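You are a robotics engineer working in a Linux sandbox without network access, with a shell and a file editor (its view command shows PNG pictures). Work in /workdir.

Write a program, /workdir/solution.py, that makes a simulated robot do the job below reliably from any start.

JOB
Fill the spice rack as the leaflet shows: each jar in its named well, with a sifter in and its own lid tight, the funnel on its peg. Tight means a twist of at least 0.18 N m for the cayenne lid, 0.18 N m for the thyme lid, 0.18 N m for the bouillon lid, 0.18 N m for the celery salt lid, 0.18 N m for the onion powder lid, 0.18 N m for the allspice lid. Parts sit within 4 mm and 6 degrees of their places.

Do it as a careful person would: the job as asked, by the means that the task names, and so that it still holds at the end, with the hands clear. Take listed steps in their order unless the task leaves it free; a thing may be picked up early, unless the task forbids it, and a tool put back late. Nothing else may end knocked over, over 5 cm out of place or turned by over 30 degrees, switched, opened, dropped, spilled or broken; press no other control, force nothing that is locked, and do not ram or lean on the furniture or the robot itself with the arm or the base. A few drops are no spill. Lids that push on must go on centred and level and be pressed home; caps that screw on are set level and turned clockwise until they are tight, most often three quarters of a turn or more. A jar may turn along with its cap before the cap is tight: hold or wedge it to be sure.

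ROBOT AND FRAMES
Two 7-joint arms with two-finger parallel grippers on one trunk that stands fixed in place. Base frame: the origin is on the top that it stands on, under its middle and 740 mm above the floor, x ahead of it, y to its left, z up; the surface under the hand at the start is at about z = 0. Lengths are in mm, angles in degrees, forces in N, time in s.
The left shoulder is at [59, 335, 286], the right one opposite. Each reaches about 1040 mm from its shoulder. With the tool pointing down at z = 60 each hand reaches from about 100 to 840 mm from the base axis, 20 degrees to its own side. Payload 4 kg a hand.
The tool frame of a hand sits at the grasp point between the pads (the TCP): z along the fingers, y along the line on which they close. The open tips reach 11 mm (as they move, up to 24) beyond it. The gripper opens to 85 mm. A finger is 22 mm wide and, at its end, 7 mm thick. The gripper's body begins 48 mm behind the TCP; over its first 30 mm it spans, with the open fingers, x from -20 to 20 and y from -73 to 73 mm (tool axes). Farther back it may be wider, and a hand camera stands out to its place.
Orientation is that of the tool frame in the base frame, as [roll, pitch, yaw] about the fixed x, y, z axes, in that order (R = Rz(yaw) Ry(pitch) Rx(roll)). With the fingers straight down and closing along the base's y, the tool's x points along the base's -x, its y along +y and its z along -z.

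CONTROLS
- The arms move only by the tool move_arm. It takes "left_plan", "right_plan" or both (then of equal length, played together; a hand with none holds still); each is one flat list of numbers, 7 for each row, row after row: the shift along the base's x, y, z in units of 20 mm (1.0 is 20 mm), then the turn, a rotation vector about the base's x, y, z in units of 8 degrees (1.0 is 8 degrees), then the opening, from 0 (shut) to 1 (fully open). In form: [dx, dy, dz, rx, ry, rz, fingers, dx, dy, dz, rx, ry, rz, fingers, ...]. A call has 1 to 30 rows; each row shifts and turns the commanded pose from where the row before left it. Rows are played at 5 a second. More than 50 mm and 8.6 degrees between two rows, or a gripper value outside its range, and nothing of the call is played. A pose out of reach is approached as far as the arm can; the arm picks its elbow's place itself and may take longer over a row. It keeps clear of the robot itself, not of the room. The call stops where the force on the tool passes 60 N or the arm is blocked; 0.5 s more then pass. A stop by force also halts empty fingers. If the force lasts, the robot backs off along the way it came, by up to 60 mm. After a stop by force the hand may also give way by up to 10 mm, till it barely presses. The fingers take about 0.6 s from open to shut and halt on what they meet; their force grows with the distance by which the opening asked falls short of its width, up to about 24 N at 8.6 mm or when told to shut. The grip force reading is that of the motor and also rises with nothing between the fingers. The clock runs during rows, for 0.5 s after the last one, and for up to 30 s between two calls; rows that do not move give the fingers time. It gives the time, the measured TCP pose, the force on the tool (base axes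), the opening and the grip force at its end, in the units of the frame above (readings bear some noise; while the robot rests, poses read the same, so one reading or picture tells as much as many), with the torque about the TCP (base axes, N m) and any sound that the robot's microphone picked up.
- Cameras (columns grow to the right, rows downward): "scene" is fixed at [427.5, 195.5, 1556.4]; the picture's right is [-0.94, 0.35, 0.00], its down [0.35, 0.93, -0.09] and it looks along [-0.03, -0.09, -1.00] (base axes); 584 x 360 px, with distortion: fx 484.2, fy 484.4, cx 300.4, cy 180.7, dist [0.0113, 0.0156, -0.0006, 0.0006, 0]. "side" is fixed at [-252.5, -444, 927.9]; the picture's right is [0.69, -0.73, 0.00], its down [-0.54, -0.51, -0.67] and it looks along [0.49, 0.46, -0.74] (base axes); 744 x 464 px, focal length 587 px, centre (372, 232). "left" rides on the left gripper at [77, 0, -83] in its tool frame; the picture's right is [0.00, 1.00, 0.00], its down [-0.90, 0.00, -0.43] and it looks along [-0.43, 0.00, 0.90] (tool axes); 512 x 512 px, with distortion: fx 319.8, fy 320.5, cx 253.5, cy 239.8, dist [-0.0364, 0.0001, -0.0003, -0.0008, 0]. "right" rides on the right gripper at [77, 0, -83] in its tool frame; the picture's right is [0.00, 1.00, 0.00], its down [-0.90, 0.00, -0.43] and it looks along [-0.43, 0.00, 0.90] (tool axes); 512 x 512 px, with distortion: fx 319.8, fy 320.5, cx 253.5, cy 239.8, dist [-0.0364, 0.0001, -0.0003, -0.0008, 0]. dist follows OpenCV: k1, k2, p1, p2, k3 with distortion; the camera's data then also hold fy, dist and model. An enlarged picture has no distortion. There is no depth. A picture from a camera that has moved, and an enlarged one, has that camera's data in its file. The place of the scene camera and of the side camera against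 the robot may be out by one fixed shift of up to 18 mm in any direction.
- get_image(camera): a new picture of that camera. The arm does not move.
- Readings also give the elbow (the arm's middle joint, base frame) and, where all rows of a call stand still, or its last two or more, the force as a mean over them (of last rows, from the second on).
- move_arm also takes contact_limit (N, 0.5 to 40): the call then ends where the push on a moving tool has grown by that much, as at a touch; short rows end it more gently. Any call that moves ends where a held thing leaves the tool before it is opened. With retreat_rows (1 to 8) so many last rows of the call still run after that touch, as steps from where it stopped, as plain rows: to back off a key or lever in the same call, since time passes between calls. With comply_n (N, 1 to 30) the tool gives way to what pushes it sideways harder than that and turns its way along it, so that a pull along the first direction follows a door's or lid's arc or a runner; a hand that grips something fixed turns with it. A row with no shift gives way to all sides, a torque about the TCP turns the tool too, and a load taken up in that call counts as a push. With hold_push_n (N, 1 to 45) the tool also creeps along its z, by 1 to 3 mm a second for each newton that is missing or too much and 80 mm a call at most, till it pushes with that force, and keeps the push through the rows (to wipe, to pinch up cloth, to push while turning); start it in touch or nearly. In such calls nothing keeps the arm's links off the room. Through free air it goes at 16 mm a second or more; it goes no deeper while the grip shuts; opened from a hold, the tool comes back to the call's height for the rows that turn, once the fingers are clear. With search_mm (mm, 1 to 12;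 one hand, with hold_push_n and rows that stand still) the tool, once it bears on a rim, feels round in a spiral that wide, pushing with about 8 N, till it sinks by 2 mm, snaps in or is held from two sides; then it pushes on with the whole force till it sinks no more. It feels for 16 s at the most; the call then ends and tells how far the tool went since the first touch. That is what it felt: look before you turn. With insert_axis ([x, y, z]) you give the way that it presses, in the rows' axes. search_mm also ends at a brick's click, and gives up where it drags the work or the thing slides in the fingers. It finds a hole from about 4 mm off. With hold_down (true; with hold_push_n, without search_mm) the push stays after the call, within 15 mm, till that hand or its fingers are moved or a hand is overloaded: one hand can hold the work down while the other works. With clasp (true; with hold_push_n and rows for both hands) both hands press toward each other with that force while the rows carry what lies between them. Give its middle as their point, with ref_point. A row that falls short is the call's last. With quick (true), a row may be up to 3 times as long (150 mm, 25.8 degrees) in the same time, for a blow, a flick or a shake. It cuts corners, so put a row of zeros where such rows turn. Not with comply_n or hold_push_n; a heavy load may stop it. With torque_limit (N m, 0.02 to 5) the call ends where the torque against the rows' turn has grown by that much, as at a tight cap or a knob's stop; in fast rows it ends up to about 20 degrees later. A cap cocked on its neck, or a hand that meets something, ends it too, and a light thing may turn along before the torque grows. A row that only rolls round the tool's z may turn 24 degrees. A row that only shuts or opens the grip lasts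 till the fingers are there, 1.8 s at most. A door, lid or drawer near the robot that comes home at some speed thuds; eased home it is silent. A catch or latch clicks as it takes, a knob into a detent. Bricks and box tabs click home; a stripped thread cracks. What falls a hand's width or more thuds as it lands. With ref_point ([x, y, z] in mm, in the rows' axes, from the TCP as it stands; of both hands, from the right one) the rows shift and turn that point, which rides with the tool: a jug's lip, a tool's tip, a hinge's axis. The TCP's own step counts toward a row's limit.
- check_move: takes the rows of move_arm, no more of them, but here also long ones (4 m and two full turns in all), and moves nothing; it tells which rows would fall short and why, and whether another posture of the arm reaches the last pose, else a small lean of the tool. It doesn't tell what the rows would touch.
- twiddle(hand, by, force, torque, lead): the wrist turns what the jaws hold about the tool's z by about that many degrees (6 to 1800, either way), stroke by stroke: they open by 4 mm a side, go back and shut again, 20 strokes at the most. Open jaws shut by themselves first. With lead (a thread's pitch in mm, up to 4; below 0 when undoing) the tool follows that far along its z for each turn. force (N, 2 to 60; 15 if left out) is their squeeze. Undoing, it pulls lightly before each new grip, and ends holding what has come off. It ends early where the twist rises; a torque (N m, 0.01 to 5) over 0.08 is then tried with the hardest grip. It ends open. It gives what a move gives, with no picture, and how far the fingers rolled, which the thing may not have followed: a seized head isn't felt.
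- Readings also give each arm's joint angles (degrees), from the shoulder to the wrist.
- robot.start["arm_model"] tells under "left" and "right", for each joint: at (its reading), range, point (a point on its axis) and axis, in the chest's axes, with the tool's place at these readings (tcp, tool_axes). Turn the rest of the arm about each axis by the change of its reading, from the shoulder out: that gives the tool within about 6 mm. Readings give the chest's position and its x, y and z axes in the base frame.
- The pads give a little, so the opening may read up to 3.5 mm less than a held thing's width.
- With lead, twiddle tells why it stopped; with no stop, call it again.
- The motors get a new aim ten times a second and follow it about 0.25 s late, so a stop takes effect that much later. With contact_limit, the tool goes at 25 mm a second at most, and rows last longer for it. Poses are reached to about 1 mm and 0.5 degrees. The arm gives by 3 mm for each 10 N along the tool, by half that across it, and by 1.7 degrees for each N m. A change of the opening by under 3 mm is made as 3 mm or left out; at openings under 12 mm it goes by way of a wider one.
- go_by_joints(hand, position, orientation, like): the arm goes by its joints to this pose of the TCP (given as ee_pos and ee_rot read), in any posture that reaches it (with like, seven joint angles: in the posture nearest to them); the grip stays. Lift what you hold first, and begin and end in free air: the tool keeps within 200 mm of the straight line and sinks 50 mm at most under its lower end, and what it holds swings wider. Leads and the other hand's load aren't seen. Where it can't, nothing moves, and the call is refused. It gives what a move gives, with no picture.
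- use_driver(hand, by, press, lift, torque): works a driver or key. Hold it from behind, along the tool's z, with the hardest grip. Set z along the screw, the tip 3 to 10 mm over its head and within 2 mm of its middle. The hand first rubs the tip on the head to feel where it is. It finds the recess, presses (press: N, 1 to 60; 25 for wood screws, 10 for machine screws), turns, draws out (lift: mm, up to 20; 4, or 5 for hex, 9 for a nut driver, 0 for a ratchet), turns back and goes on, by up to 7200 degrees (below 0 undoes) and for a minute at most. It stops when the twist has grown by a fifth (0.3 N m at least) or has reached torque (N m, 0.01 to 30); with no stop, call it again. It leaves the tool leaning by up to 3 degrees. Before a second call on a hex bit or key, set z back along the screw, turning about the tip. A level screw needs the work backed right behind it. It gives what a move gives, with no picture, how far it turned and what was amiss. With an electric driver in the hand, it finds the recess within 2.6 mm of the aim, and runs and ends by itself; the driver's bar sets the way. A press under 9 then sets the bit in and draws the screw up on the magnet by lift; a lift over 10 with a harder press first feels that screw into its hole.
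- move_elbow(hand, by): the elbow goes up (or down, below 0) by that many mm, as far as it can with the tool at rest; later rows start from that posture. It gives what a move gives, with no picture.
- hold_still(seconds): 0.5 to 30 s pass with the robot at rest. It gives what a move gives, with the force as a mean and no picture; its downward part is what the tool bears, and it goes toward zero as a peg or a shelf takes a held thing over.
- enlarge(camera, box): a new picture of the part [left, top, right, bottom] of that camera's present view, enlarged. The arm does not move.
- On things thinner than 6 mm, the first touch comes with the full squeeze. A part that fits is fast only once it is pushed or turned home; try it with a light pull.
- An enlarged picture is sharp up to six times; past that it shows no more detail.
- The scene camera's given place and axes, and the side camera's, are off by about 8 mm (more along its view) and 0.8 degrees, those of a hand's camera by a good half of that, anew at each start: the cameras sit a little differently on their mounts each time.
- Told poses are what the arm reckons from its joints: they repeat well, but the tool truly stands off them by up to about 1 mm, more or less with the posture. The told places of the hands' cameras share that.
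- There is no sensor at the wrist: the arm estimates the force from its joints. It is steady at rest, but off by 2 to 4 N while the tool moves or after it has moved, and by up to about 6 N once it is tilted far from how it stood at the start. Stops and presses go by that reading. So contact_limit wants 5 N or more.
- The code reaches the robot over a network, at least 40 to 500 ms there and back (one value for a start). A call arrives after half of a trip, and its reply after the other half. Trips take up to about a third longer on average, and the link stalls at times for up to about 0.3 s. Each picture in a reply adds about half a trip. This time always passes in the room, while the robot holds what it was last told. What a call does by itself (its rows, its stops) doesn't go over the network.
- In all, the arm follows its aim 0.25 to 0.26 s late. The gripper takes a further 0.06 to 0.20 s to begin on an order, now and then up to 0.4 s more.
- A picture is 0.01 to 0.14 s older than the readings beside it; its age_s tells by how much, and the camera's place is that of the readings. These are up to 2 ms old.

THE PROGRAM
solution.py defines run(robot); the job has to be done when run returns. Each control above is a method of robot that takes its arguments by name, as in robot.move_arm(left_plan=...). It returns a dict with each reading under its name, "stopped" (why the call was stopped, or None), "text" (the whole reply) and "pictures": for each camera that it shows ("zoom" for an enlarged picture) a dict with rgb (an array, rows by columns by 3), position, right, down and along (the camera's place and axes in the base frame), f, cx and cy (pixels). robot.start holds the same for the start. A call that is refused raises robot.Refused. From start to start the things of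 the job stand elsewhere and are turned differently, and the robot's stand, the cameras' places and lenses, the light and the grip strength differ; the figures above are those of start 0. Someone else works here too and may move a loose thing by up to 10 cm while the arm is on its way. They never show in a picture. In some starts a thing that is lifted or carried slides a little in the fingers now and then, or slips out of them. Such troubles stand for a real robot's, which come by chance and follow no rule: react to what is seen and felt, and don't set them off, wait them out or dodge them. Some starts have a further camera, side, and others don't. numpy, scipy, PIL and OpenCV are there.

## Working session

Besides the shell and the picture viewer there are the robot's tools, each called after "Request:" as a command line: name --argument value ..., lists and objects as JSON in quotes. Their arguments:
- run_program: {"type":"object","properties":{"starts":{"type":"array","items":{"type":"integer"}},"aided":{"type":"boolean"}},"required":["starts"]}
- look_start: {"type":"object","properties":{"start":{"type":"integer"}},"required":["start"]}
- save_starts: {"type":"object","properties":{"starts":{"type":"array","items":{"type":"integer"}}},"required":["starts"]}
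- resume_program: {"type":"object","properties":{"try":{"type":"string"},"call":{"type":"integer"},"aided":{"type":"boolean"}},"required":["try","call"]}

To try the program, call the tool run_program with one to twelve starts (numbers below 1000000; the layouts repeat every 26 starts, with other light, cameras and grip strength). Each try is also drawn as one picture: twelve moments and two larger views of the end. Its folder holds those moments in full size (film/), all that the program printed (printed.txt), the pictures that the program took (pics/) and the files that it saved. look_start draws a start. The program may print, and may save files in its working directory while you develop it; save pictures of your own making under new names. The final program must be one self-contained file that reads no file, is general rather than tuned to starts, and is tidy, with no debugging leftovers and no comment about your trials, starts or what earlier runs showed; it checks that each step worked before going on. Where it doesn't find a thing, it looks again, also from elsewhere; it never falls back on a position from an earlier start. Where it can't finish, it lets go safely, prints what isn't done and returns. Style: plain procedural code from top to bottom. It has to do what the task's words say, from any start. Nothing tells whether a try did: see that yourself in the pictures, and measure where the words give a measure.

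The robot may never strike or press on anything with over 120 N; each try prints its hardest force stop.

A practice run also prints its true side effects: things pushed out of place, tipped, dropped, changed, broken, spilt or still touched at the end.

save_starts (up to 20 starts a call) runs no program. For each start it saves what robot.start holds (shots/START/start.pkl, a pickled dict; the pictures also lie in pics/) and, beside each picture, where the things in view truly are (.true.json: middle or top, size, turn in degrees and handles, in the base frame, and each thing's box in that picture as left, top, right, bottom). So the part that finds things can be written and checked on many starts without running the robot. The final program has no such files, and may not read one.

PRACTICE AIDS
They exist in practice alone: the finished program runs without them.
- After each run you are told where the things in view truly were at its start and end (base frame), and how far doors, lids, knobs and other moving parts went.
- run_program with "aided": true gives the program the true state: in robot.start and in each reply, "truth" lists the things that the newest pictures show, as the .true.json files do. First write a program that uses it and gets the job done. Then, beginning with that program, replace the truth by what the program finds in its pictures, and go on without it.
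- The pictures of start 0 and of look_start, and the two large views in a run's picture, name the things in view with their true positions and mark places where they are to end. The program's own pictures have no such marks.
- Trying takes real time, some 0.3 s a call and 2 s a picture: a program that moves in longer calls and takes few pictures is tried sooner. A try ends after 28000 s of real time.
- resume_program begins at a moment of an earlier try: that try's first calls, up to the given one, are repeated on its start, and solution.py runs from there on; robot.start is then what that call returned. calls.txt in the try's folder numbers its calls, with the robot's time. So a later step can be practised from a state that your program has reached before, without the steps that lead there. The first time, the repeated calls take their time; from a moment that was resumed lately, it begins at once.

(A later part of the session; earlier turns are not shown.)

```bash
cd /workdir; cat src/3_motion.py
```

```text
# ---------------------------------------------------------------------------------------------
# Keeping clear. A solid is a rounded rectangle drawn out along its z: (middle, axes, half sizes,
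# corner radius). A stance is (x, y, z, azimuth of the camera, lean about the closing line).
# ---------------------------------------------------------------------------------------------

def heading(azimuth, lean):
    return spin(azimuth) @ np.diag([1.0, -1, -1]) @ turn([0, lean, 0])


def tool_at(stance):
    return np.asarray(stance[:3], float), heading(stance[3], stance[4])


def backed(stance, distance):
    """The stance drawn back along the tool's own axis."""
    return np.asarray(stance, float) - [*(distance * heading(stance[3], stance[4])[:, 2]), 0, 0]


def raised(stance, height):
    return np.asarray(stance, float) + [0, 0, height, 0, 0]


def block(place, xs, ys, zs, radius=0):
    low, high = np.array([xs, ys, zs], float).T
    return placed((low + high) / 2, place), spin(place[2]), (high - low) / 2, radius


def rod(start, end, radius):
    start, end = np.array(start, float), np.array(end, float)
    axes = np.linalg.svd([end - start])[2][::-1].T
    return (start + end) / 2, axes, np.array([0, 0, np.linalg.norm(end - start) / 2]), radius


def outside(a, b):
    """The signed distance from a corner, given those from its two sides."""
    return np.sqrt(np.maximum(a, 0) ** 2 + np.maximum(b, 0) ** 2) + np.minimum(np.maximum(a, b), 0)


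def distances(points, solid):
    middle, axes, half, radius = solid
    x, y, z = np.moveaxis(abs((points - middle) @ axes) - half, -1, 0)
    return outside(outside(x, y) - radius, z)


def thing_solid(thing):
    pose = thing["pose"]
    half, radius, height = SHAPES[thing["kind"]]
    return middle_of(thing["kind"], pose), spin(pose[5]) @ turn([0, pose[4], 0]), np.array([half, half, height / 2]), radius


def fine_solids(thing):
    """A thing as one solid, or a jar as its body and its neck."""
    middle, axes, half, _ = whole = thing_solid(thing)
    if thing["kind"] != "jar":
        return [whole]
    cut = np.array([0, 0, (JAR_HEIGHT - JAR_SHOULDER) / 2])
    return [(middle - axes @ cut, axes, half - cut, 0), (middle, axes, half * [0, 0, 1], NECK_RADIUS)]


def rack_solids(rack):
    return [block(rack, (-140, 140), (-80, 80), (0, PEG[2])), block(rack, (-140, 76), (-80, 3), (0, 30)),
            block(rack, (-140, 76), (3, 80), (0, 62)), block(rack, (PEG[0],) * 2, (PEG[1],) * 2, (0, PEG_TOP), 6)]


def leaflet_solids(leaflet):
    """The leaning sheet with its prop."""
    axes = spin(leaflet[2]) @ turn([62, 0, 0])
    sheet = placed([0, 0, 0], leaflet) + axes @ [0, 150, -15], axes, np.array([215, 155, 20]), 0
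    return [sheet, block(leaflet, (-215, 215), (110, 200), (0, 200))]


def wall():
    return block(world["leaflet"], (-2000, 2000), (215, 600), (0, 1500))


def shoulder(hand):
    return np.array([60.0, 332 if hand == "left" else -332, 286])


MAST = rod((-12, 0, 105), (-200, 0, 850), 19)
TABLE = block((0, 0, 0), (-2000, 2000), (-2000, 2000), (-500, 0))


def fixtures():
    """What stays where it is: the camera mast, the arms' columns, the rack, the leaflet and the next work places."""
    solids = [block((0, 0, 0), (-116, 73), (-30, 30), (80, 110)), rod((0, 0, 0), (0, 0, 50), 50),
              rod((0, 0, 0), (0, 0, 100), 35), MAST]
    solids += [rod(shoulder(hand) * [1, 1, 0], shoulder(hand) + [0, 0, 50], 52) for hand in HANDS]
    if world["rack"] is not None:
        solids += rack_solids(world["rack"]) + leaflet_solids(world["leaflet"]) + [wall()]
        solids += [block((*world["rack"][:2], world["leaflet"][2]), xs, (-2000, 2000), (0, 285)) for xs in ((-2000, -610), (610, 2000))]
    return solids


def arm_solids(hand):
    position, axes = tool(hand)
    elbow, wrist = reading(hand, "elbow"), position - WRIST * axes[:, 2]
    return [rod(shoulder(hand), elbow, 60), rod(elbow, wrist, 55), rod(wrist, position + 25 * axes[:, 2], 100)]


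def obstacles(apart_from=None):
    return fixtures() + [solid for thing in world["things"] if not thing["hand"] and thing is not apart_from
                         for solid in fine_solids(thing)]


def box_points(box, spacing):
    return grid(*(np.linspace(low, high, int(np.ceil((high - low) / spacing)) + 1) for low, high in box))


def hand_points(opening, thing=None):
    """Points all over the hand, and over a thing that it holds, in the tool frame."""
    boxes = gripper_boxes(opening)
    points = [box_points(box, 12) for box in boxes[:10]] + [box_points(box, 24) for box in boxes[10:]]
    points += [arc(40 if z > -170 else 55, z, ANY, count=12)[:, 0] for z in range(-100, -WRIST - 50, -35)]
    if thing:
        offset, lean = thing["grip"]
        points.append(body_points(thing["kind"]) @ heading(0, lean) + offset)
    return np.vstack(points)


def clearance(stances, points, solids):
    """The least distance from the hand's points to any solid in each of these stances."""
    cloud = np.array([points @ axes.T + position for position, axes in map(tool_at, stances)])
    middles = (cloud.max(1) + cloud.min(1)) / 2
    spread = np.linalg.norm(cloud - middles[:, None], axis=2).max(1)
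    least = np.full(len(cloud), 60.0)
    for solid in solids:
        near = distances(middles, solid) - spread < least
        if near.any():
            least[near] = np.minimum(least[near], distances(cloud[near], solid).min(1))
    return least


def around_shoulder(hand, radius, around, height, turned=0):
    """An upright stance; around counts outward from straight ahead."""
    around *= 1 if hand == "left" else -1
    return np.array([*(shoulder(hand) + spin(around) @ [radius, 0, 0])[:2], height, around + turned, 0])


def wrist_from_shoulder(hand, stance):
    return backed(stance, WRIST)[:3] - shoulder(hand)


def wrist_turn(hand, stance):
    """The camera's azimuth against the direction from the shoulder to the wrist."""
    return wrap(stance[3] - bearing(wrist_from_shoulder(hand, stance)))


def arm_angles(wrist):
    """The upper arm's tilt from upright and the elbow's bend, with the elbow straight over the arm."""
    span = np.linalg.norm(wrist)
    at_shoulder = np.arccos((UPPER_ARM ** 2 + span ** 2 - FOREARM ** 2) / (2 * UPPER_ARM * span))
    bend = np.arccos((span ** 2 - UPPER_ARM ** 2 - FOREARM ** 2) / (2 * UPPER_ARM * FOREARM))
    return np.degrees([np.arccos(wrist[2] / span) - at_shoulder, bend])


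def arm_allows(hand, stance, margin=0):
    """Whether the wrist is neither too near the shoulder nor too far, with the arm clear of the mast."""
    wrist = wrist_from_shoulder(hand, stance)
    if not 244 + 2 * margin < np.linalg.norm(wrist) < 728 - margin:
        return False
    elbow = spin(bearing(wrist)) @ turn([0, arm_angles(wrist)[0], 0]) @ [0, 0, UPPER_ARM]
    return distances(shoulder(hand) + np.linspace([elbow / 2, elbow], [elbow, wrist], 8), MAST).min() > 55 + margin


def in_reach(hand, stance):
    wrist = wrist_from_shoulder(hand, stance)
    return (np.hypot(*wrist[:2]) > 130 and abs(bearing(wrist)) < 155 and abs(wrist_turn(hand, stance)) <= 150
            and arm_allows(hand, stance, 6))


# ---------------------------------------------------------------------------------------------
# Moving
# ---------------------------------------------------------------------------------------------

def other_hand(hand):
    return HANDS[1 - HANDS.index(hand)]


def call(control, **arguments):
    try:
        reply = getattr(world["robot"], control)(**arguments)
    except world["robot"].Refused as refusal:
        return {"stopped": f"refused: {refusal}"}
    world["readings"].update(reply)
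    return reply


def reading(hand, name):
    return np.array(world["readings"][hand + "_" + name], float)


def tool(hand):
    return reading(hand, "ee_pos"), Rotation.from_euler("xyz", reading(hand, "ee_rot"), degrees=True).as_matrix()


def stance_of(hand):
    position, axes = tool(hand)
    return np.array([*position, bearing(axes[:, 1]) + 90, np.degrees(np.arctan2(axes[2, 0], -axes[2, 2]))])


def turn_now(hand):
    """The wrist's present turn, counted the way that its last joint is wound."""
    joint = reading(hand, "joint angles")[6] * (-1 if hand == "left" else 1)
    return joint + wrap(wrist_turn(hand, stance_of(hand)) - joint)


def rows_through(hand, poses, opening):
    rows, (position, axes) = [], tool(hand)
    for next_position, next_axes in poses:
        rotation = Rotation.from_matrix(next_axes @ axes.T).as_rotvec(degrees=True)
        count = int(max(np.linalg.norm(next_position - position) / 49.5, np.linalg.norm(rotation) / 8.5)) + 1
        rows += [[*(next_position - position) / 20 / count, *rotation / 8 / count, opening / FULL_OPENING]] * count
        position, axes = next_position, next_axes
    return np.array(rows)


def play(hand, stances, **options):
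    """Take the tool through these stances; gives why it stopped short, or None."""
    rows = rows_through(hand, map(tool_at, stances), world["opening"][hand])
    for first in range(0, len(rows), 30):
        stopped = call("move_arm", **{hand + "_plan": rows[first:first + 30].ravel().tolist()}, **options)["stopped"]
        if stopped:
            return stopped
    return None


def line(start, end, step=45):
    start, end = np.array(start, float), np.array(end, float)
    end[3] = start[3] + wrap(end[3] - start[3])
    count = int(max(np.linalg.norm((end - start)[:3]) / step, np.hypot(*(end - start)[3:]) / 8)) + 1
    return list(np.linspace(start, end, count + 1)[1:])


def slide(hand, stance, step=45, **options):
    """Go straight to a stance nearby."""
    return play(hand, line(stance_of(hand), stance, step), **options)


def set_fingers(hand, opening):
    world["opening"][hand] = opening
    call("move_arm", **{hand + "_plan": [0, 0, 0, 0, 0, 0, opening / FULL_OPENING]})


def square_elbow(hand):
    """Bring the elbow back over the arm if it has wandered off and the empty hand has room to sway."""
    stance, side = stance_of(hand), -1 if hand == "left" else 1
    drift = abs(reading(hand, "joint angles")[2])
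    if drift < 25 or held(hand) or not in_reach(hand, stance):
        return
    if world["rack"] is not None and distances(stance[:3], wall()) < 2.5 * drift:
        return
    if clearance([stance], hand_points(FULL_OPENING), obstacles() + arm_solids(other_hand(hand)))[0] < 45:
        return
    wrist = wrist_from_shoulder(hand, stance)
    lift, bend = arm_angles(wrist)
    joints = np.round([side * bearing(wrist), lift, 0, bend, 0, 180 - lift - bend, side * wrist_turn(hand, stance)], 1)
    call("go_by_joints", hand=hand, position=stance[:3].tolist(), orientation=reading(hand, "ee_rot").tolist(), like=joints.tolist())


def swing(hand, start, end, first_turn, draw_in):
    """Stances along which the wrist swings round the shoulder, drawn in by so much on the way."""
    ends = []
    for stance, turned in ((start, first_turn), (end, wrist_turn(hand, end))):
        wrist = wrist_from_shoulder(hand, stance)
        ends.append([np.hypot(*wrist[:2]), bearing(wrist), wrist[2], turned, stance[4]])
    shares = np.linspace(0, 1, 81)
    radius, around, height, turned, lean = np.linspace(*ends, len(shares)).T
    around = np.interp(shares, (draw_in / 1500, 1 - draw_in / 1500), around[[0, -1]])
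    least = np.sqrt(np.maximum(265 ** 2 - height ** 2, 140 ** 2))
    radius -= np.clip(radius - least, 0, draw_in * np.minimum(1.5 * np.sin(np.pi * shares), 1))
    wrists = shoulder(hand) + np.stack([radius * np.cos(np.radians(around)), radius * np.sin(np.radians(around)), height], 1)
    fine = np.array([backed(s, -WRIST) for s in np.column_stack([wrists, around + turned, lean])])
    steps = np.diff(fine, axis=0)
    effort = np.r_[0, np.cumsum(np.maximum(np.linalg.norm(steps[:, :3], axis=1) / 47, np.hypot(*steps[:, 3:].T) / 8.1))]
    marks = np.linspace(0, effort[-1], int(effort[-1]) + 2)[1:]
    return list(np.array([np.interp(marks, effort, column) for column in fine.T]).T)


def passable(hand, stances, points, solids, room):
    return all(arm_allows(hand, s) for s in stances) and clearance(stances, points, solids).min() >= room


def way_up(hand, stance, level, points, solids):
    """Where the hand gets clear to from a stance on rising to a level: along its axis, straight up or aslant."""
    if stance[2] >= level:
        return stance
    room = min(clearance([stance], points, solids)[0] - 2, 8)
    axis = heading(*stance[3:])[:, 2]
    inward = bearing(-wrist_from_shoulder(hand, stance))
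    slants = [spin(inward + turned) @ [0.6, 0, 1] for turned in (0, 45, -45, 90, -90, 135, -135, 180)]
    for direction in [axis / axis[2], np.array([0, 0, 1])] + slants:
        top = stance + [*direction * (level - stance[2]), 0, 0]
        if passable(hand, line(stance, top, 12), points, solids, room) and clearance([top], points, solids)[0] > 25:
            return top
    return None


def hop(hand, start, goal, first_turn, points, solids):
    """Stances that lead up from the start, across and down to the goal, as low as may be; or None."""
    for level in (0, 110, 170, 240, 320, 420):
        up, down = (way_up(hand, stance, level, points, solids) for stance in (start, goal))
        if up is None or down is None:
            continue
        room = np.clip(clearance([up, down], points, solids).min() - 2, 15, 30)
        for draw_in in (0, 120, 300):
            across = swing(hand, up, down, first_turn + wrap(wrist_turn(hand, up) - first_turn), draw_in)
            if passable(hand, across, points, solids, room):
                return line(start, up) * (up is not start) + across + line(down, goal) * (down is not goal)
    return None


def route(hand, goal):
    """Stances that lead to the goal well clear of everything known, if need be round the mast; or None."""
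    start = stance_of(hand)
    points = hand_points(max(world["opening"][hand], reading(hand, "grip_width")), held(hand))
    solids = obstacles() + arm_solids(other_hand(hand)) + [TABLE]
    if clearance([goal], points, solids)[0] < 0:
        return None
    stances = hop(hand, start, goal, turn_now(hand), points, solids)
    for radius, around in ((260, -150), (420, -150), (260, -60)):
        via = around_shoulder(hand, radius, around, 260)
        if not stances and in_reach(hand, via) and clearance([via], points, solids)[0] > 30:
            first = hop(hand, start, via, turn_now(hand), points, solids)
            second = first and hop(hand, via, goal, 0, points, solids)
            stances = second and first + second
    return stances


def travel(hand, goal):
    """Go to a stance anywhere, in stages so that the elbow can't wander far; tells whether the tool got there."""
    stances = route(hand, np.asarray(goal, float))
    if stances is None:
        return False
    swung = np.array([bearing(wrist_from_shoulder(hand, stance)) for stance in stances])
    stages = np.flatnonzero(np.diff(abs(swung - swung[0]) // 45)) + 1
    for stage in np.split(np.array(stances), [] if held(hand) else stages):
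        stopped = play(hand, stage)
        if stopped:
            break
        square_elbow(hand)
    miss = stance_of(hand) - goal
    return np.linalg.norm(miss[:3]) < 6 and abs(wrap(miss[3:])).max() < 3


def held(hand):
    return next((thing for thing in world["things"] if thing["hand"] == hand), None)
```

```bash
cd /workdir; cat src/4_look.py
```

```text
# ---------------------------------------------------------------------------------------------
# Looking around
# ---------------------------------------------------------------------------------------------

def snapshot(hand):
    picture = call("get_image", camera=hand)["pictures"][hand]
    if hand not in world["wood"]:
        world["wood"][hand] = wood_colour([picture])
    return make_view(picture, world["wood"][hand], world["mount"][hand], tool(hand), reading(hand, "grip_width"))


def usable(hand, stances, room=25):
    """Those of the stances that the empty hand can take."""
    stances = [s for s in stances if in_reach(hand, s)]
    if not stances:
        return []
    gaps = clearance(stances, hand_points(FULL_OPENING), obstacles() + arm_solids(other_hand(hand)))
    return [s for s, gap in zip(stances, gaps) if gap >= room]


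def viewpoint(point, height, azimuth):
    """The upright stance that brings a point to the middle of the picture's open part."""
    return np.array([*(point[:2] + spin(azimuth)[:2, 0] * (0.22 * height - 65)), height, azimuth, 0])


def park(hand, work=()):
    """Take the hand out of the way, high up on its own side and far from the places of work."""
    def distance(stance):
        return min([np.hypot(*(stance[:2] - place[:2])) for place in [world["rack"], *work]] + [420])

    places = [around_shoulder(hand, radius, around, 380) for around in (45, 70, 20, 95, -10, -35) for radius in (320, 240, 170)]
    places = sorted(usable(hand, places, 45), key=lambda place: -distance(place))
    if any(np.linalg.norm(place[:3] - tool(hand)[0]) < 10 and distance(place) > distance(places[0]) - 30 for place in places):
        return
    any(travel(hand, place) for place in places)


def views_from(hand, choices):
    """A picture from the first usable stance of each list."""
    world["opening"][hand] = FULL_OPENING if not held(hand) else 0
    for stances in choices:
        if any(travel(hand, stance) for stance in usable(hand, stances, 35)[:2]):
            yield snapshot(hand)


def views_round(hand, point, heights):
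    """Pictures of a place from all round."""
    outward, sense = bearing(point[:2] - shoulder(hand)[:2]), -1 if turn_now(hand) > 0 else 1
    return views_from(hand, [[viewpoint(point, z, outward + sense * turned) for z in (height, 200, 330, 420)]
                             for turned, height in zip((-135, -45, 45, 135), heights)])


def sweep(hand, height, turned, angles):
    """Pictures from a circle round the shoulder, drawn in where something is in the way."""
    turned *= 1 if hand == "left" else -1
    return views_from(hand, [[around_shoulder(hand, radius, around, height, turned) for radius in (400, 310, 220)]
                             for around in angles])


def first_views():
    """Draw both hands up and back, where nothing can be in the way, and look over the table."""
    for hand in sorted(HANDS, key=lambda h: -abs(tool(h)[0][1])):
        start, goal = stance_of(hand), np.array([260, 220 if hand == "left" else -220, 460, 180, -10])
        up = raised(start, max(340 - start[2], 0))
        play(hand, [up] + swing(hand, up, goal, turn_now(hand), 0))
        square_elbow(hand)
    return {hand: [snapshot(hand)] for hand in HANDS}


def calibrate(hand, views):
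    """Fit the camera's mount, and with it the rack's place, to all views that show the empty rack."""
    shape, sightings = rack_outline(), []
    for view in views:
        score, place = find_rack(view)
        if score > 0.6:
            pose, fit = fit_outline(view, shape, standing(place), (8, 8, 6, 1.5, 1.5, 3), 4)
            if fit > 0.6:
                sightings.append((view, find_edges(view, shape, pose, 1.5), pose[[0, 1, 5]]))
    sightings = [s for s in sightings if np.hypot(*(s[2] - sightings[-1][2])[:2]) < 30]
    if not sightings:
        return
    known = world["calibrated"] and np.hypot(*(world["rack"] - sightings[-1][2])[:2]) < 15

    def misses(figures):
        mount, place, strays = figures[:6], figures[6:9], figures[9:].reshape(-1, 3)
        parts = [edge_misses(mounted(view, mount), shape, standing(place) + [*stray, 0, 0, 0], edges)[edges[2] > 0.06]
                 for (view, edges, _), stray in zip(sightings, strays)]
        return np.concatenate([np.arcsinh(part / 0.4) * 0.4 / 0.6 for part in parts]
                              + [mount / [3, 3, 4, 0.5, 0.5, 0.5], strays.ravel() / 0.4,
                                 known * wrap(place - world["rack"]) / [0.7, 0.7, 0.2]])

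    figures = least_squares(misses, np.r_[np.zeros(6), sightings[-1][2], np.zeros(3 * len(sightings))]).x
    world["mount"][hand] = figures[:6]
    if not known and len(sightings) > 2:
        world["rack"], world["calibrated"] = figures[6:9], True


def get_bearings():
    """Find the rack, the leaflet and the loose things, and calibrate both cameras; tells whether the rack is there."""
    views = first_views()
    score, rack = max((find_rack(views[hand][0]) for hand in HANDS), key=lambda found: found[0])
    for hand, around in itertools.product(HANDS, (-40, 0, 40)):
        if score < 0.6:
            for view in views_from(hand, [[around_shoulder(hand, 200, around, 480)]]):
                views[hand].append(view)
                score, rack = max((score, rack), find_rack(view), key=lambda found: found[0])
    if score < 0.6:
        return False
    score, leaflet = find_leaflet(views["left"] + views["right"], rack)
    if score < 0.25:
        away = rack[2] + (0 if (spin(rack[2]) @ [0, 1, 0])[:2] @ rack[:2] > 0 else 180)
        leaflet = np.array([*placed((0, 100, 0), (*rack[:2], away))[:2], away])
    world.update(rack=rack, leaflet=leaflet)
    for hand in sorted(HANDS, key=lambda h: np.hypot(*(rack - shoulder(h))[:2])):
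        park(other_hand(hand))
        views[hand] += views_round(hand, placed((-32, 0, 0), world["rack"]), (260, 180, 260, 180))
        views[hand] += sweep(hand, 400, 90, (-85, -45, -5, 35, 75, 115))
        calibrate(hand, views[hand])
    take_note([mounted(view, world["mount"][hand]) for hand in HANDS for view in views[hand]])
    return True


# ---------------------------------------------------------------------------------------------
# Keeping track of the things
# ---------------------------------------------------------------------------------------------

def sort_for(kind, spice):
    """The sort of thing that a step needs; the sifters are all alike."""
    return {"kind": kind, "spice": None if kind == "sifter" else spice}


def is_like(one, other, within=None):
    alike = (one["kind"], one["spice"]) == (other["kind"], other["spice"])
    return alike and (within is None or np.hypot(*(one["pose"] - other["pose"])[:2]) < within)


def without(things, thing):
    return [other for other in things if other is not thing]


def is_loose(thing):
    return not thing["hand"] and not thing["seat"]


def has_fallen(thing):
    """Whether a loose thing does anything but stand upright on the table."""
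    return not thing["seat"] and (thing["pose"][4] != 0 or abs(thing["pose"][2]) > 1)


def one_is_missing(sort):
    return sum(is_like(sort, thing) for thing in world["things"]) < (len(SPICES) if sort["kind"] == "sifter" else 1)


def explained(sighting, solids):
    """Whether the line of sight through a sighting's top meets one of these solids."""
    camera = sighting["camera"]
    ray = sighting["pose"][:3] + [0, 0, SHAPES[sighting["kind"]][2] - 6] - camera
    points = camera + np.linspace(0.2, -camera[2] / ray[2], 100)[:, None] * ray
    return any(distances(points, solid).min() < 0 for solid in solids)


def evidence(sightings):
    return max(s["score"] for s in sightings) + 0.03 * min(len(sightings) - 1, 3)


def doubt_of(sighting):
    """How much less a sighting counts for the times that nothing could be taken there."""
    return 0.08 * sum(is_like(sighting, miss, 15) for miss in world["misses"])


def add_thing(sort, pose):
    world["things"].append({"kind": sort["kind"], "spice": sort["spice"], "pose": pose, "last_seen": pose[:3],
                            "hand": None, "seat": None})


def take_note(views):
    """Bring the list of things that stand on the table up to date with what these views show."""
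    solids = fixtures() + [thing_solid(thing) for thing in world["things"] if thing["seat"] or (is_loose(thing) and has_fallen(thing))]
    sightings = [dict(s, score=s["score"] - doubt_of(s)) for view in views for s in find_things(view) if not explained(s, solids)]
    unseen = []
    for thing in filter(is_loose, world["things"]):
        if any(is_like(s, thing, 8) and s["score"] > 0.7 for s in sightings):
            solids.append(thing_solid(thing))
        elif not has_fallen(thing):
            unseen.append(thing)
    sightings = [s for s in sightings if not explained(s, solids)]
    while sightings:
        group = max(([other for other in sightings if is_like(s, other, 10)] for s in sightings), key=evidence)
        if evidence(group) < 0.82:
            return
        best = max(group, key=lambda s: s["score"])
        found = dict(best, pose=np.r_[np.median([s["pose"][:2] for s in group], 0), best["pose"][2:]])
        gone = [t for t in unseen if is_like(t, found, 35) or (not one_is_missing(found) and is_like(t, found, 150)
                and any(in_sight(view, body(t)).all() for view in views))]
        accepted = gone or (one_is_missing(found) and not explained(found, map(thing_solid, unseen)))
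        if gone:
            thing = min(gone, key=lambda t: np.linalg.norm((t["pose"] - found["pose"])[:2]))
            thing["pose"] = found["pose"]
            unseen = without(unseen, thing)
        elif accepted:
            add_thing(found, found["pose"])
            world["ground"].append(found["pose"][:2])
        sightings = [s for s in sightings if not is_like(s, found, 10) and s is not best
                     and not (accepted and explained(s, [thing_solid(found)]))]


def landing_places(step):
    """A grid over the work place: on the table, on the rack and on what is in it."""
    span = np.arange(-650, 650, step)
    spots = placed(grid(span, span, [0]), world["rack"])
    for solid in rack_solids(world["rack"])[:3] + [thing_solid(thing) for thing in world["things"] if thing["seat"]]:
        over = distances(spots * [1, 1, 0] + [0, 0, solid[0][2]], solid) < 0
        spots[over, 2] = np.maximum(spots[over, 2], solid[0][2] + solid[2][2])
    return spots.reshape(len(span), len(span), 3)


def toward(view, spot, apart_from=None):
    """The view without the things and the steps of the rack that may stand between the camera and a spot."""
    point = spot + [0, 0, 6]
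    nearer = point + 0.01 * (view["place"] - point)
    shapes = [(thing_solid(thing), body(thing)) for thing in without(world["things"], apart_from) if not thing["hand"]]
    shapes += [(step, step[0] + grid(*zip(-step[2], step[2])) @ step[1].T) for step in rack_solids(world["rack"])[:3]]
    return hiding(view, [points for solid, points in shapes if 0 < distances(nearer, solid) < distances(point, solid) - 0.1])


def look_alikes(view, sort):
    """All that is known and could be taken for a thing of this sort: loose things, its like, and labels of its colour."""
    shapes = [body(t) for t in world["things"] if is_loose(t) or (t["seat"] and is_like(t, sort))]
    if sort["spice"]:
        shapes.append(placed(label_points(sort["spice"]), world["rack"]))
        for jar in [t for t in world["things"] if t["seat"] == ("jar", sort["spice"])]:
            faces = faces_toward(camera_from(view, jar["pose"]))
            shapes += [posed(jar_label(yaw), jar["pose"]) for yaw, facing in faces if facing > 0]
    return shapes


def find_fallen(views, sort):
    """Poses in which, going by these views, a thing of this sort may lie, each with how sure that is."""
    kind, spice, step = sort["kind"], sort["spice"], 4
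    views = [hiding(view, look_alikes(view, sort)) for view in views]
    spots, colour = landing_places(step), SPICES[spice][0] if spice else "white"
    pixels = [project(view, spots + [0, 0, 36 if kind == "jar" else 14]) for view in views]
    votes, seen = (sum(sample(view[name] & view["open"], p) for view, p in zip(views, pixels)) for name in (colour, "open"))
    inside, outside = (cv2.filter2D(votes / np.maximum(seen, 2), -1, ring_kernel(*radii, step)) for radii in ((0, 12), (40, 50)))
    solids, matches = fixtures(), []
    for cell in peaks(inside - outside, 0.25, 5)[:30]:
        middle = spots[cell] + [0, 0, 14]
        watching = [view for view in (toward(view, spots[cell]) for view in views) if in_sight(view, middle[None])[0]
                    and all(distances(np.linspace(middle, view["place"], 40), solid).min() > 0 for solid in solids)]
        if len(watching) > 1 and len(matches) < 8:
            propped = any(distances(spots[cell], solid) < 30 for solid in solids)
            pose, likeness = match_resting(watching, kind, spice, spots[cell], propped)
            note("candidate", kind, spots[cell], middle_of(kind, pose), pose[4:], len(watching), likeness)
            unlikely = (spots[cell][2] > JAR_HEIGHT) * (1 + (pose[4] == 180))
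            doubt = doubt_of(dict(sort, pose=pose)) + 0.08 * (len(watching) < 3) + 0.12 * unlikely
            matches.append((pose, likeness - doubt))
    return matches


def search_views(hand, near=None):
    """Pictures from round a place, or from all over."""
    park(other_hand(hand), [] if near is None else [near])
    if near is None:
        yield from sweep(hand, 300, -90, (135, 100, 65, 30, -5, -40, -70, -100, -130))
        yield from sweep(hand, 330, 0, (-130, -100, -65, -30, 5, 40, 75, 110))
    else:
        yield from views_from(hand, [[viewpoint(near, z, stance_of(hand)[3]) for z in (260, 330)]])
        yield from views_round(hand, near, (300,) * 4)


def complete_the_list(sorts):
    """Look all over with one hand and the other until none of these sorts is missing."""
    for hand in (world["hand"], other_hand(world["hand"])):
        views = search_views(hand)
        while any(map(one_is_missing, sorts)) and (view := next(views, None)):
            take_note([view])


def look_for(sort, hand, near=None):
    """Look for a missing thing that may have fallen, until it is seen for sure or the hand has looked from everywhere."""
    for hand in (hand, other_hand(hand)):
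        views, recent, best = search_views(hand, near), [], (None, 0.6)
        while one_is_missing(sort) and best[1] < 0.8 and (view := next(views, None)):
            take_note([view])
            recent = recent[-4:] + [view]
            if len(recent) > 2 and one_is_missing(sort):
                best = max([best] + find_fallen(recent, sort), key=score_of)
        if one_is_missing(sort) and best[0] is not None:
            add_thing(sort, best[0])


def look_again(hand, thing):
    """Strike a thing off the list, and look for it round the place where it was last seen for certain."""
    others = without(world["things"], thing)
    world["things"] = list(others)
    look_for(thing, hand, thing["last_seen"])
    for found in world["things"][len(others):]:
        if is_like(found, thing):
            found["last_seen"] = thing["last_seen"]
```

```bash
cd /workdir; sed -n 1,300p src/5_task.py
```

```text
# ---------------------------------------------------------------------------------------------
# Picking up and setting down. A grasp is (cost, stance, opening on the way down). A grip is the
# held thing's foot in the tool frame and the lean at which the tool holds it upright.
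# ---------------------------------------------------------------------------------------------

def grasp_stance(thing, azimuth, lean, deeper=0, ahead=0):
    """Where the tool takes a thing, if need be deeper or off its middle, but clear of what it lies on."""
    kind, pose = thing["kind"], thing["pose"]
    height, _, width = GRIPS[kind]
    tips = backed([*posed(np.array([0, 0, height]), pose) + ahead * spin(azimuth)[:, 0], azimuth, lean], -deeper)
    tips[2] = max(tips[2], lowest(kind, pose) + (1.5 if lean else 3) + 11 * abs(np.sin(np.radians(lean))))
    return backed(tips, tip_reach(width))


def grip_on(tool_pose, pose):
    position, axes = tool_pose
    foot, top = (posed(np.array([[0, 0, 0], [0, 0, 1]]), pose) - position) @ axes
    return foot, np.degrees(np.arctan2((top - foot)[0], -(top - foot)[2]))


def held_pose(thing):
    (position, axes), stance = tool(thing["hand"]), stance_of(thing["hand"])
    return np.array([*position + axes @ thing["grip"][0], 0, wrap(thing["grip"][1] - stance[4]), stance[3]])


def holding_stance(grip, foot, azimuth, pitch=0):
    """The stance in which a thing held by this grip has its foot at that point, upright or with that pitch."""
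    lean = wrap(grip[1] - pitch)
    return np.array([*foot[:3] - heading(azimuth, lean) @ grip[0], azimuth, lean])


def landing(kind, grip):
    """The pitch nearest to upright that a thing held by this grip can be left in, and its pitch as it is let go."""
    for pitch, tolerance in ((0, RIGHTING[kind]), (90, 12), (-90, 12), (180, 180)):
        lean = wrap(grip[1] - pitch)
        tilt = lean - np.clip(lean, LEANS[0], LEANS[-1])
        if abs(tilt) <= tolerance:
            return pitch, pitch + tilt


def holds(hand, thing):
    return reading(hand, "grip_width") > 0.6 * GRIPS[thing["kind"]][2]


def cost_of(option):
    return option[0]


def ranked(hand, stances, opening, solids, rises, least=2):
    """The stances that the hand can come down to along its own axis with the least room, each with a cost, best first."""
    points, parked = hand_points(opening), shoulder(other_hand(hand))
    solids = solids + [rod(parked, parked + [0, 0, 480], 90)]
    rooms = [20] * len(stances)
    for rise in rises:
        kept = [(s, room) for s, room in zip(stances, rooms) if room > least and in_reach(hand, backed(s, rise))]
        if not kept:
            return []
        stances, rooms = zip(*kept)
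        rooms = np.minimum(rooms, clearance([backed(s, rise) for s in stances], points, solids))
    spans = [np.linalg.norm(wrist_from_shoulder(hand, backed(s, rises[-1]))) for s in stances]
    options = [(40 / max(room, 2) + 10 * max(2 - room, 0) + abs(wrist_turn(hand, s)) / 60 + abs(s[4]) / 10
                + max(span - 670, 290 - span, 0) / 10, s) for s, room, span in zip(stances, rooms, spans) if room > least]
    return sorted(options, key=cost_of)


def has_failed(hand, stance):
    changes = [stance - failed for other, failed in world["failed"] if other == hand]
    return any(np.linalg.norm(change[:3]) < 15 and (abs(wrap(change[3:])) < (20, 8)).all() for change in changes)


def is_hidden(thing, stance, solids):
    """Whether something would stand between the camera and a thing on the way down to it."""
    shares = np.linspace(0, 0.8, 9)[:, None]
    cameras = [backed(stance, rise)[:3] + heading(*stance[3:]) @ CAMERA for rise in (FIRST_LOOK, LAST_LOOK)]
    rays = np.array([camera + shares * (middle_of(thing["kind"], thing["pose"]) - camera) for camera in cameras])
    return any((distances(rays, solid) < 20 * shares.T).any() for solid in solids)


def azimuths_for(thing):
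    """The azimuths at which the fingers close squarely on a thing."""
    if thing["pose"][4] % 180:
        return thing["pose"][5] + np.arange(0, 360, 180)
    if thing["kind"] == "jar":
        return thing["pose"][5] + np.arange(0, 360, 90)
    return world["rack"][2] + np.arange(0, 360, 15)


def rated(hand, thing, stances, opening, least=2):
    """The grasps among these stances; best are those that keep the thing in sight and let it be stood upright."""
    kind, pose, solids = thing["kind"], thing["pose"], obstacles(thing)
    options = ranked(hand, [s for s in stances if not has_failed(hand, s)], opening, solids, (0, 25, 60, FIRST_LOOK), least)
    near = [solid for solid in solids if distances(pose[:3], solid) < 250]
    return [(cost + np.dot(np.abs(landing(kind, grip_on(tool_at(s), pose))), (0.2, 0.15)) + 20 * is_hidden(thing, s, near), s, opening)
            for cost, s in options]


def plain_grasps(hand, thing, leans=LEANS):
    """The hand's ways to take a thing squarely by its middle, and deeper if it has fallen."""
    stances = [grasp_stance(thing, azimuth, lean, 7 * has_fallen(thing)) for lean in leans for azimuth in azimuths_for(thing)]
    return rated(hand, thing, stances, GRIPS[thing["kind"]][1])


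def upright_grasps(hand, thing):
    return plain_grasps(hand, thing, [0])


def tight_grasps(hand, thing):
    """The hand's ways to take a thing in a tight spot: with the fingers barely open, askew, off its middle or by its top."""
    kind, azimuths, options = thing["kind"], azimuths_for(thing), []
    depths, shifts = LEEWAY[kind]
    twists = (0, -15, 15, -30, 30) if len(azimuths) <= 4 else (0,)
    leans = np.union1d(LEANS, (-22, -8, 8, 22))
    for twist, deeper, ahead in itertools.product(twists, depths, shifts):
        stances = [grasp_stance(thing, azimuth + twist, lean, deeper, ahead) for lean in leans for azimuth in azimuths]
        grasps = rated(hand, thing, stances, GRIPS[kind][2] + 8 + 0.65 * abs(twist), -2)
        options += [(cost + abs(twist) / 4 + depths[0] - deeper + abs(ahead) / 2, *rest) for cost, *rest in grasps]
    return options


def right_way_up(view, spice, pose):
    """A lid's pose, turned over if the end that the camera sees tells so."""
    ray = camera_from(view, pose) - [0, 0, LID_HEIGHT / 2]
    if abs(ray[2]) < 0.25 * np.linalg.norm(ray):
        return pose
    facing, away = (pose, turned_over("lid", pose))[::1 if ray[2] > 0 else -1]
    finer, _ = measure(view, "lid", spice, facing, (3, 3, 0, 0, 0, 5 * (pose[4] % 180 != 0)), 3)
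    note("hollow", hollowness(view, finer))
    return away if hollowness(view, finer) > 0.5 else facing


def fit_flat(view, thing):
    """The best pose of a round thing that stands on its end near where it should be, and how sure that is."""
    kind, pose = thing["kind"], thing["pose"]
    doubt = (8, 8, 5 * (lowest(kind, pose) > 1), 0, 0, 0)
    starts = [resting(kind, spot, pitch, pose[5]) for pitch in ((0, 180) if kind == "sifter" else (0,))
              for spot in footing(kind, pose) + grid((0, -8, 8), (0, -8, 8), [0])]
    fits = [measure(view, kind, thing["spice"], start, doubt, 3 if kind == "funnel" else 5) for start in starts]
    if kind == "funnel":
        fits = [(flat, 1.4 * fit * min(funnel_contrast(view, flat) / 0.75, 1)) for flat, fit in fits]
    return max(fits, key=score_of)


def locate(view, thing):
    """A thing's pose from close by, or None if it isn't at its place."""
    kind, spice, pose = thing["kind"], thing["spice"], thing["pose"]
    if has_fallen(thing):
        view = toward(view, footing(kind, pose), thing)
    if kind != "jar":
        flat, score = fit_flat(view, thing)
        note("locate flat", kind, spice, flat, (middle_of(kind, flat) - middle_of(kind, pose)), score)
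        if score > (0.8 if pose[4] % 180 else 0.6):
            return right_way_up(view, spice, flat) if kind == "lid" else flat
    if has_fallen(thing):
        note("locate fallen", kind, spice, pose, in_sight(view, body(thing)).mean(), match_paint([view], kind, spice, [pose], 4)[1])
        if in_sight(view, body(thing)).mean() < 0.5 or match_paint([view], kind, spice, [pose], 4)[1] > 0.45:
            return right_way_up(view, spice, pose) if kind == "lid" and pose[4] % 180 else pose
    elif kind == "jar":
        pose, score = recognise(view, kind, spice, pose, pose[5] + np.arange(-45, 45, 3))
        finer, fit = measure(view, kind, spice, pose, (2, 2, 0, 0, 0, 4), 2.5)
        pose, score = (finer, score) if fit > 0.6 else match_resting([view], kind, spice, pose[:3])
        note("locate", kind, spice, pose, (pose - thing["pose"])[[0, 1, 5]], score)
        if score > (0.8 if pose[4] else 0.6):
            return pose
    return None


def go_down(hand, thing, stance):
    """Bring the open fingers down round a thing, looking twice on the way; gives what went wrong, or None."""
    kind = thing["kind"]
    for rise in (LAST_LOOK, 0):
        view, expected = snapshot(hand), thing["pose"]
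        if rise:
            take_note([view])
        pose = locate(view, thing)
        if pose is None:
            return "not there" if rise else "lost from sight"
        before, middle = middle_of(kind, expected), middle_of(kind, pose)
        thing.update(pose=pose, last_seen=middle)
        twist = wrap(pose[5] - expected[5], 90) if kind == "jar" else 0
        if np.linalg.norm(middle - before) > 8 or pose[4] != expected[4] or abs(twist) > 16:
            return "moved"
        stance = np.r_[middle + spin(twist) @ (stance[:3] - before), stance[3] + twist, stance[4]]
        if slide(hand, backed(stance, rise), 15, contact_limit=7):
            return None if has_fallen(thing) and np.linalg.norm(tool(hand)[0] - stance[:3]) < 6 else "blocked"
    return None


def close_on(hand, thing):
    """Shut the fingers and tell whether they have the thing; a sifter that feels too narrow is upside down."""
    kind, opening = thing["kind"], world["opening"][hand]
    set_fingers(hand, 0)
    spare = reading(hand, "grip_width") - GRIPS[kind][2]
    if not holds(hand, thing) or not (has_fallen(thing) or -10 < spare < 4):
        set_fingers(hand, opening)
        return False
    if kind == "sifter" and spare < -4 and not has_fallen(thing):
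        thing["pose"] = turned_over(kind, thing["pose"])
    offset, lean = grip_on(tool(hand), thing["pose"])
    thing.update(hand=hand, grip=(offset * [1, 0, 1], lean))
    return True


def pick_up(hand, thing, stance, opening):
    """Take a loose thing; tells whether the hand has it."""
    world["opening"][hand], world["hand"] = opening, hand
    park(other_hand(hand), [stance])
    if not travel(hand, backed(stance, FIRST_LOOK)):
        world["failed"].append((hand, stance))
        return False
    trouble = go_down(hand, thing, stance)
    if not trouble and close_on(hand, thing):
        slide(hand, raised(stance_of(hand), 20), 10)
        return still_holds(hand, thing)
    note("grasp failed", trouble, thing["kind"], stance_of(hand) - stance, reading(hand, "grip_width"))
    slide(hand, backed(stance, FIRST_LOOK))
    if trouble != "moved":
        world["failed"].append((hand, stance))
        if trouble == "not there" or has_fallen(thing):
            world["misses"].append(thing)
        if trouble != "blocked" or has_fallen(thing):
            look_again(hand, thing)
    return False


def leave(thing):
    thing["pose"], thing["hand"] = held_pose(thing), None
    thing["last_seen"] = middle_of(thing["kind"], thing["pose"])


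def still_holds(hand, thing):
    """Whether the thing is still in the hand; if it has slipped out, look for it."""
    if holds(hand, thing):
        return True
    note("slipped", thing["kind"], stance_of(hand), reading(hand, "grip_width"))
    leave(thing)
    look_again(hand, thing)
    return False


def let_go(hand, thing, rise):
    leave(thing)
    set_fingers(hand, GRIPS[thing["kind"]][2] + 12)
    slide(hand, backed(stance_of(hand), rise), 25)


def free_spots():
    """Bare places on the table among the things that stood there, each with the room round it."""
    ground = np.array(world["ground"])
    hull = cv2.convexHull(np.float32([*ground, world["rack"][:2]]))
    spots = grid(*(np.arange(low, high, 30) for low, high in zip(ground.min(0), ground.max(0))), [0])
    spots = np.array([s for s in spots if cv2.pointPolygonTest(hull, tuple(s[:2]), True) > 15
                      and np.hypot(*(ground - s[:2]).T).min() < 110] + [[*place, 0] for place in ground])
    rooms = np.min([distances(spots + [0, 0, z], solid) for solid in obstacles() for z in (10, 90)], 0)
    return [(spot, room) for spot, room in zip(spots, rooms) if room > 35]


def spot_cost(hand, takers, spot, room):
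    reaches = {h: np.hypot(*(spot - shoulder(h))[:2]) for h in HANDS}
    return (np.linalg.norm(spot - tool(hand)[0]) / 60 - min(room, 90) / 5 + max(reaches[hand] - 620, 0) / 5
            + 50 * (not any(280 < reaches[taker] < 650 for taker in takers)))


def setting_stances(hand, thing, takers):
    """Stances that lay the held thing on a bare spot, as upright as may be; best where it is well taken again."""
    kind, grip = thing["kind"], thing["grip"]
    pitch, tilt = landing(kind, grip)
    solids, options, totals = obstacles(), [], []
    least = 38 if pitch == 180 else 5
    for extra, spot in sorted([(spot_cost(hand, takers, *free), free[0]) for free in free_spots()], key=cost_of)[:24]:
        stances = [holding_stance(grip, resting(kind, spot, tilt, azimuth), azimuth, tilt) for azimuth in range(0, 360, 30)]
        best = ranked(hand, stances, GRIPS[kind][1], solids, (0, 25, 60, FIRST_LOOK))[:None if pitch % 180 else 2]
        options += [(extra + cost, stance, resting(kind, spot, pitch, stance[3])) for cost, stance in best]
    for cost, stance, pose in sorted(options, key=cost_of):
        if len(totals) < 6 or cost + least < min(map(cost_of, totals)):
            there = dict(thing, pose=pose)
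            grasps = [g for h in HANDS for g in plain_grasps(h, there)] if pitch else [g for h in takers for g in upright_grasps(h, there)]
            totals.append((cost + min([70, *map(cost_of, grasps)]), stance))
    return [stance for _, stance in sorted(totals, key=cost_of)]


def set_down(hand, thing, takers):
    """Lay the held thing on the table, to be taken again by one of these hands."""
    kind = thing["kind"]
    for stance in setting_stances(hand, thing, takers):
        park(other_hand(hand), [stance])
        if travel(hand, raised(stance, 20)) or not holds(hand, thing):
            break
    if still_holds(hand, thing):
        pitch, tilt = landing(kind, thing["grip"])
        slide(hand, raised(stance_of(hand), -lowest(kind, held_pose(thing)) - 10), 3, contact_limit=6)
        let_go(hand, thing, FIRST_LOOK)
        thing["pose"] = resting(kind, thing["last_seen"] * [1, 1, 0], pitch, thing["pose"][5])
        if pitch or abs(tilt) > 20:
            look_again(hand, thing)


# ---------------------------------------------------------------------------------------------
# Fitting the parts into the rack
```

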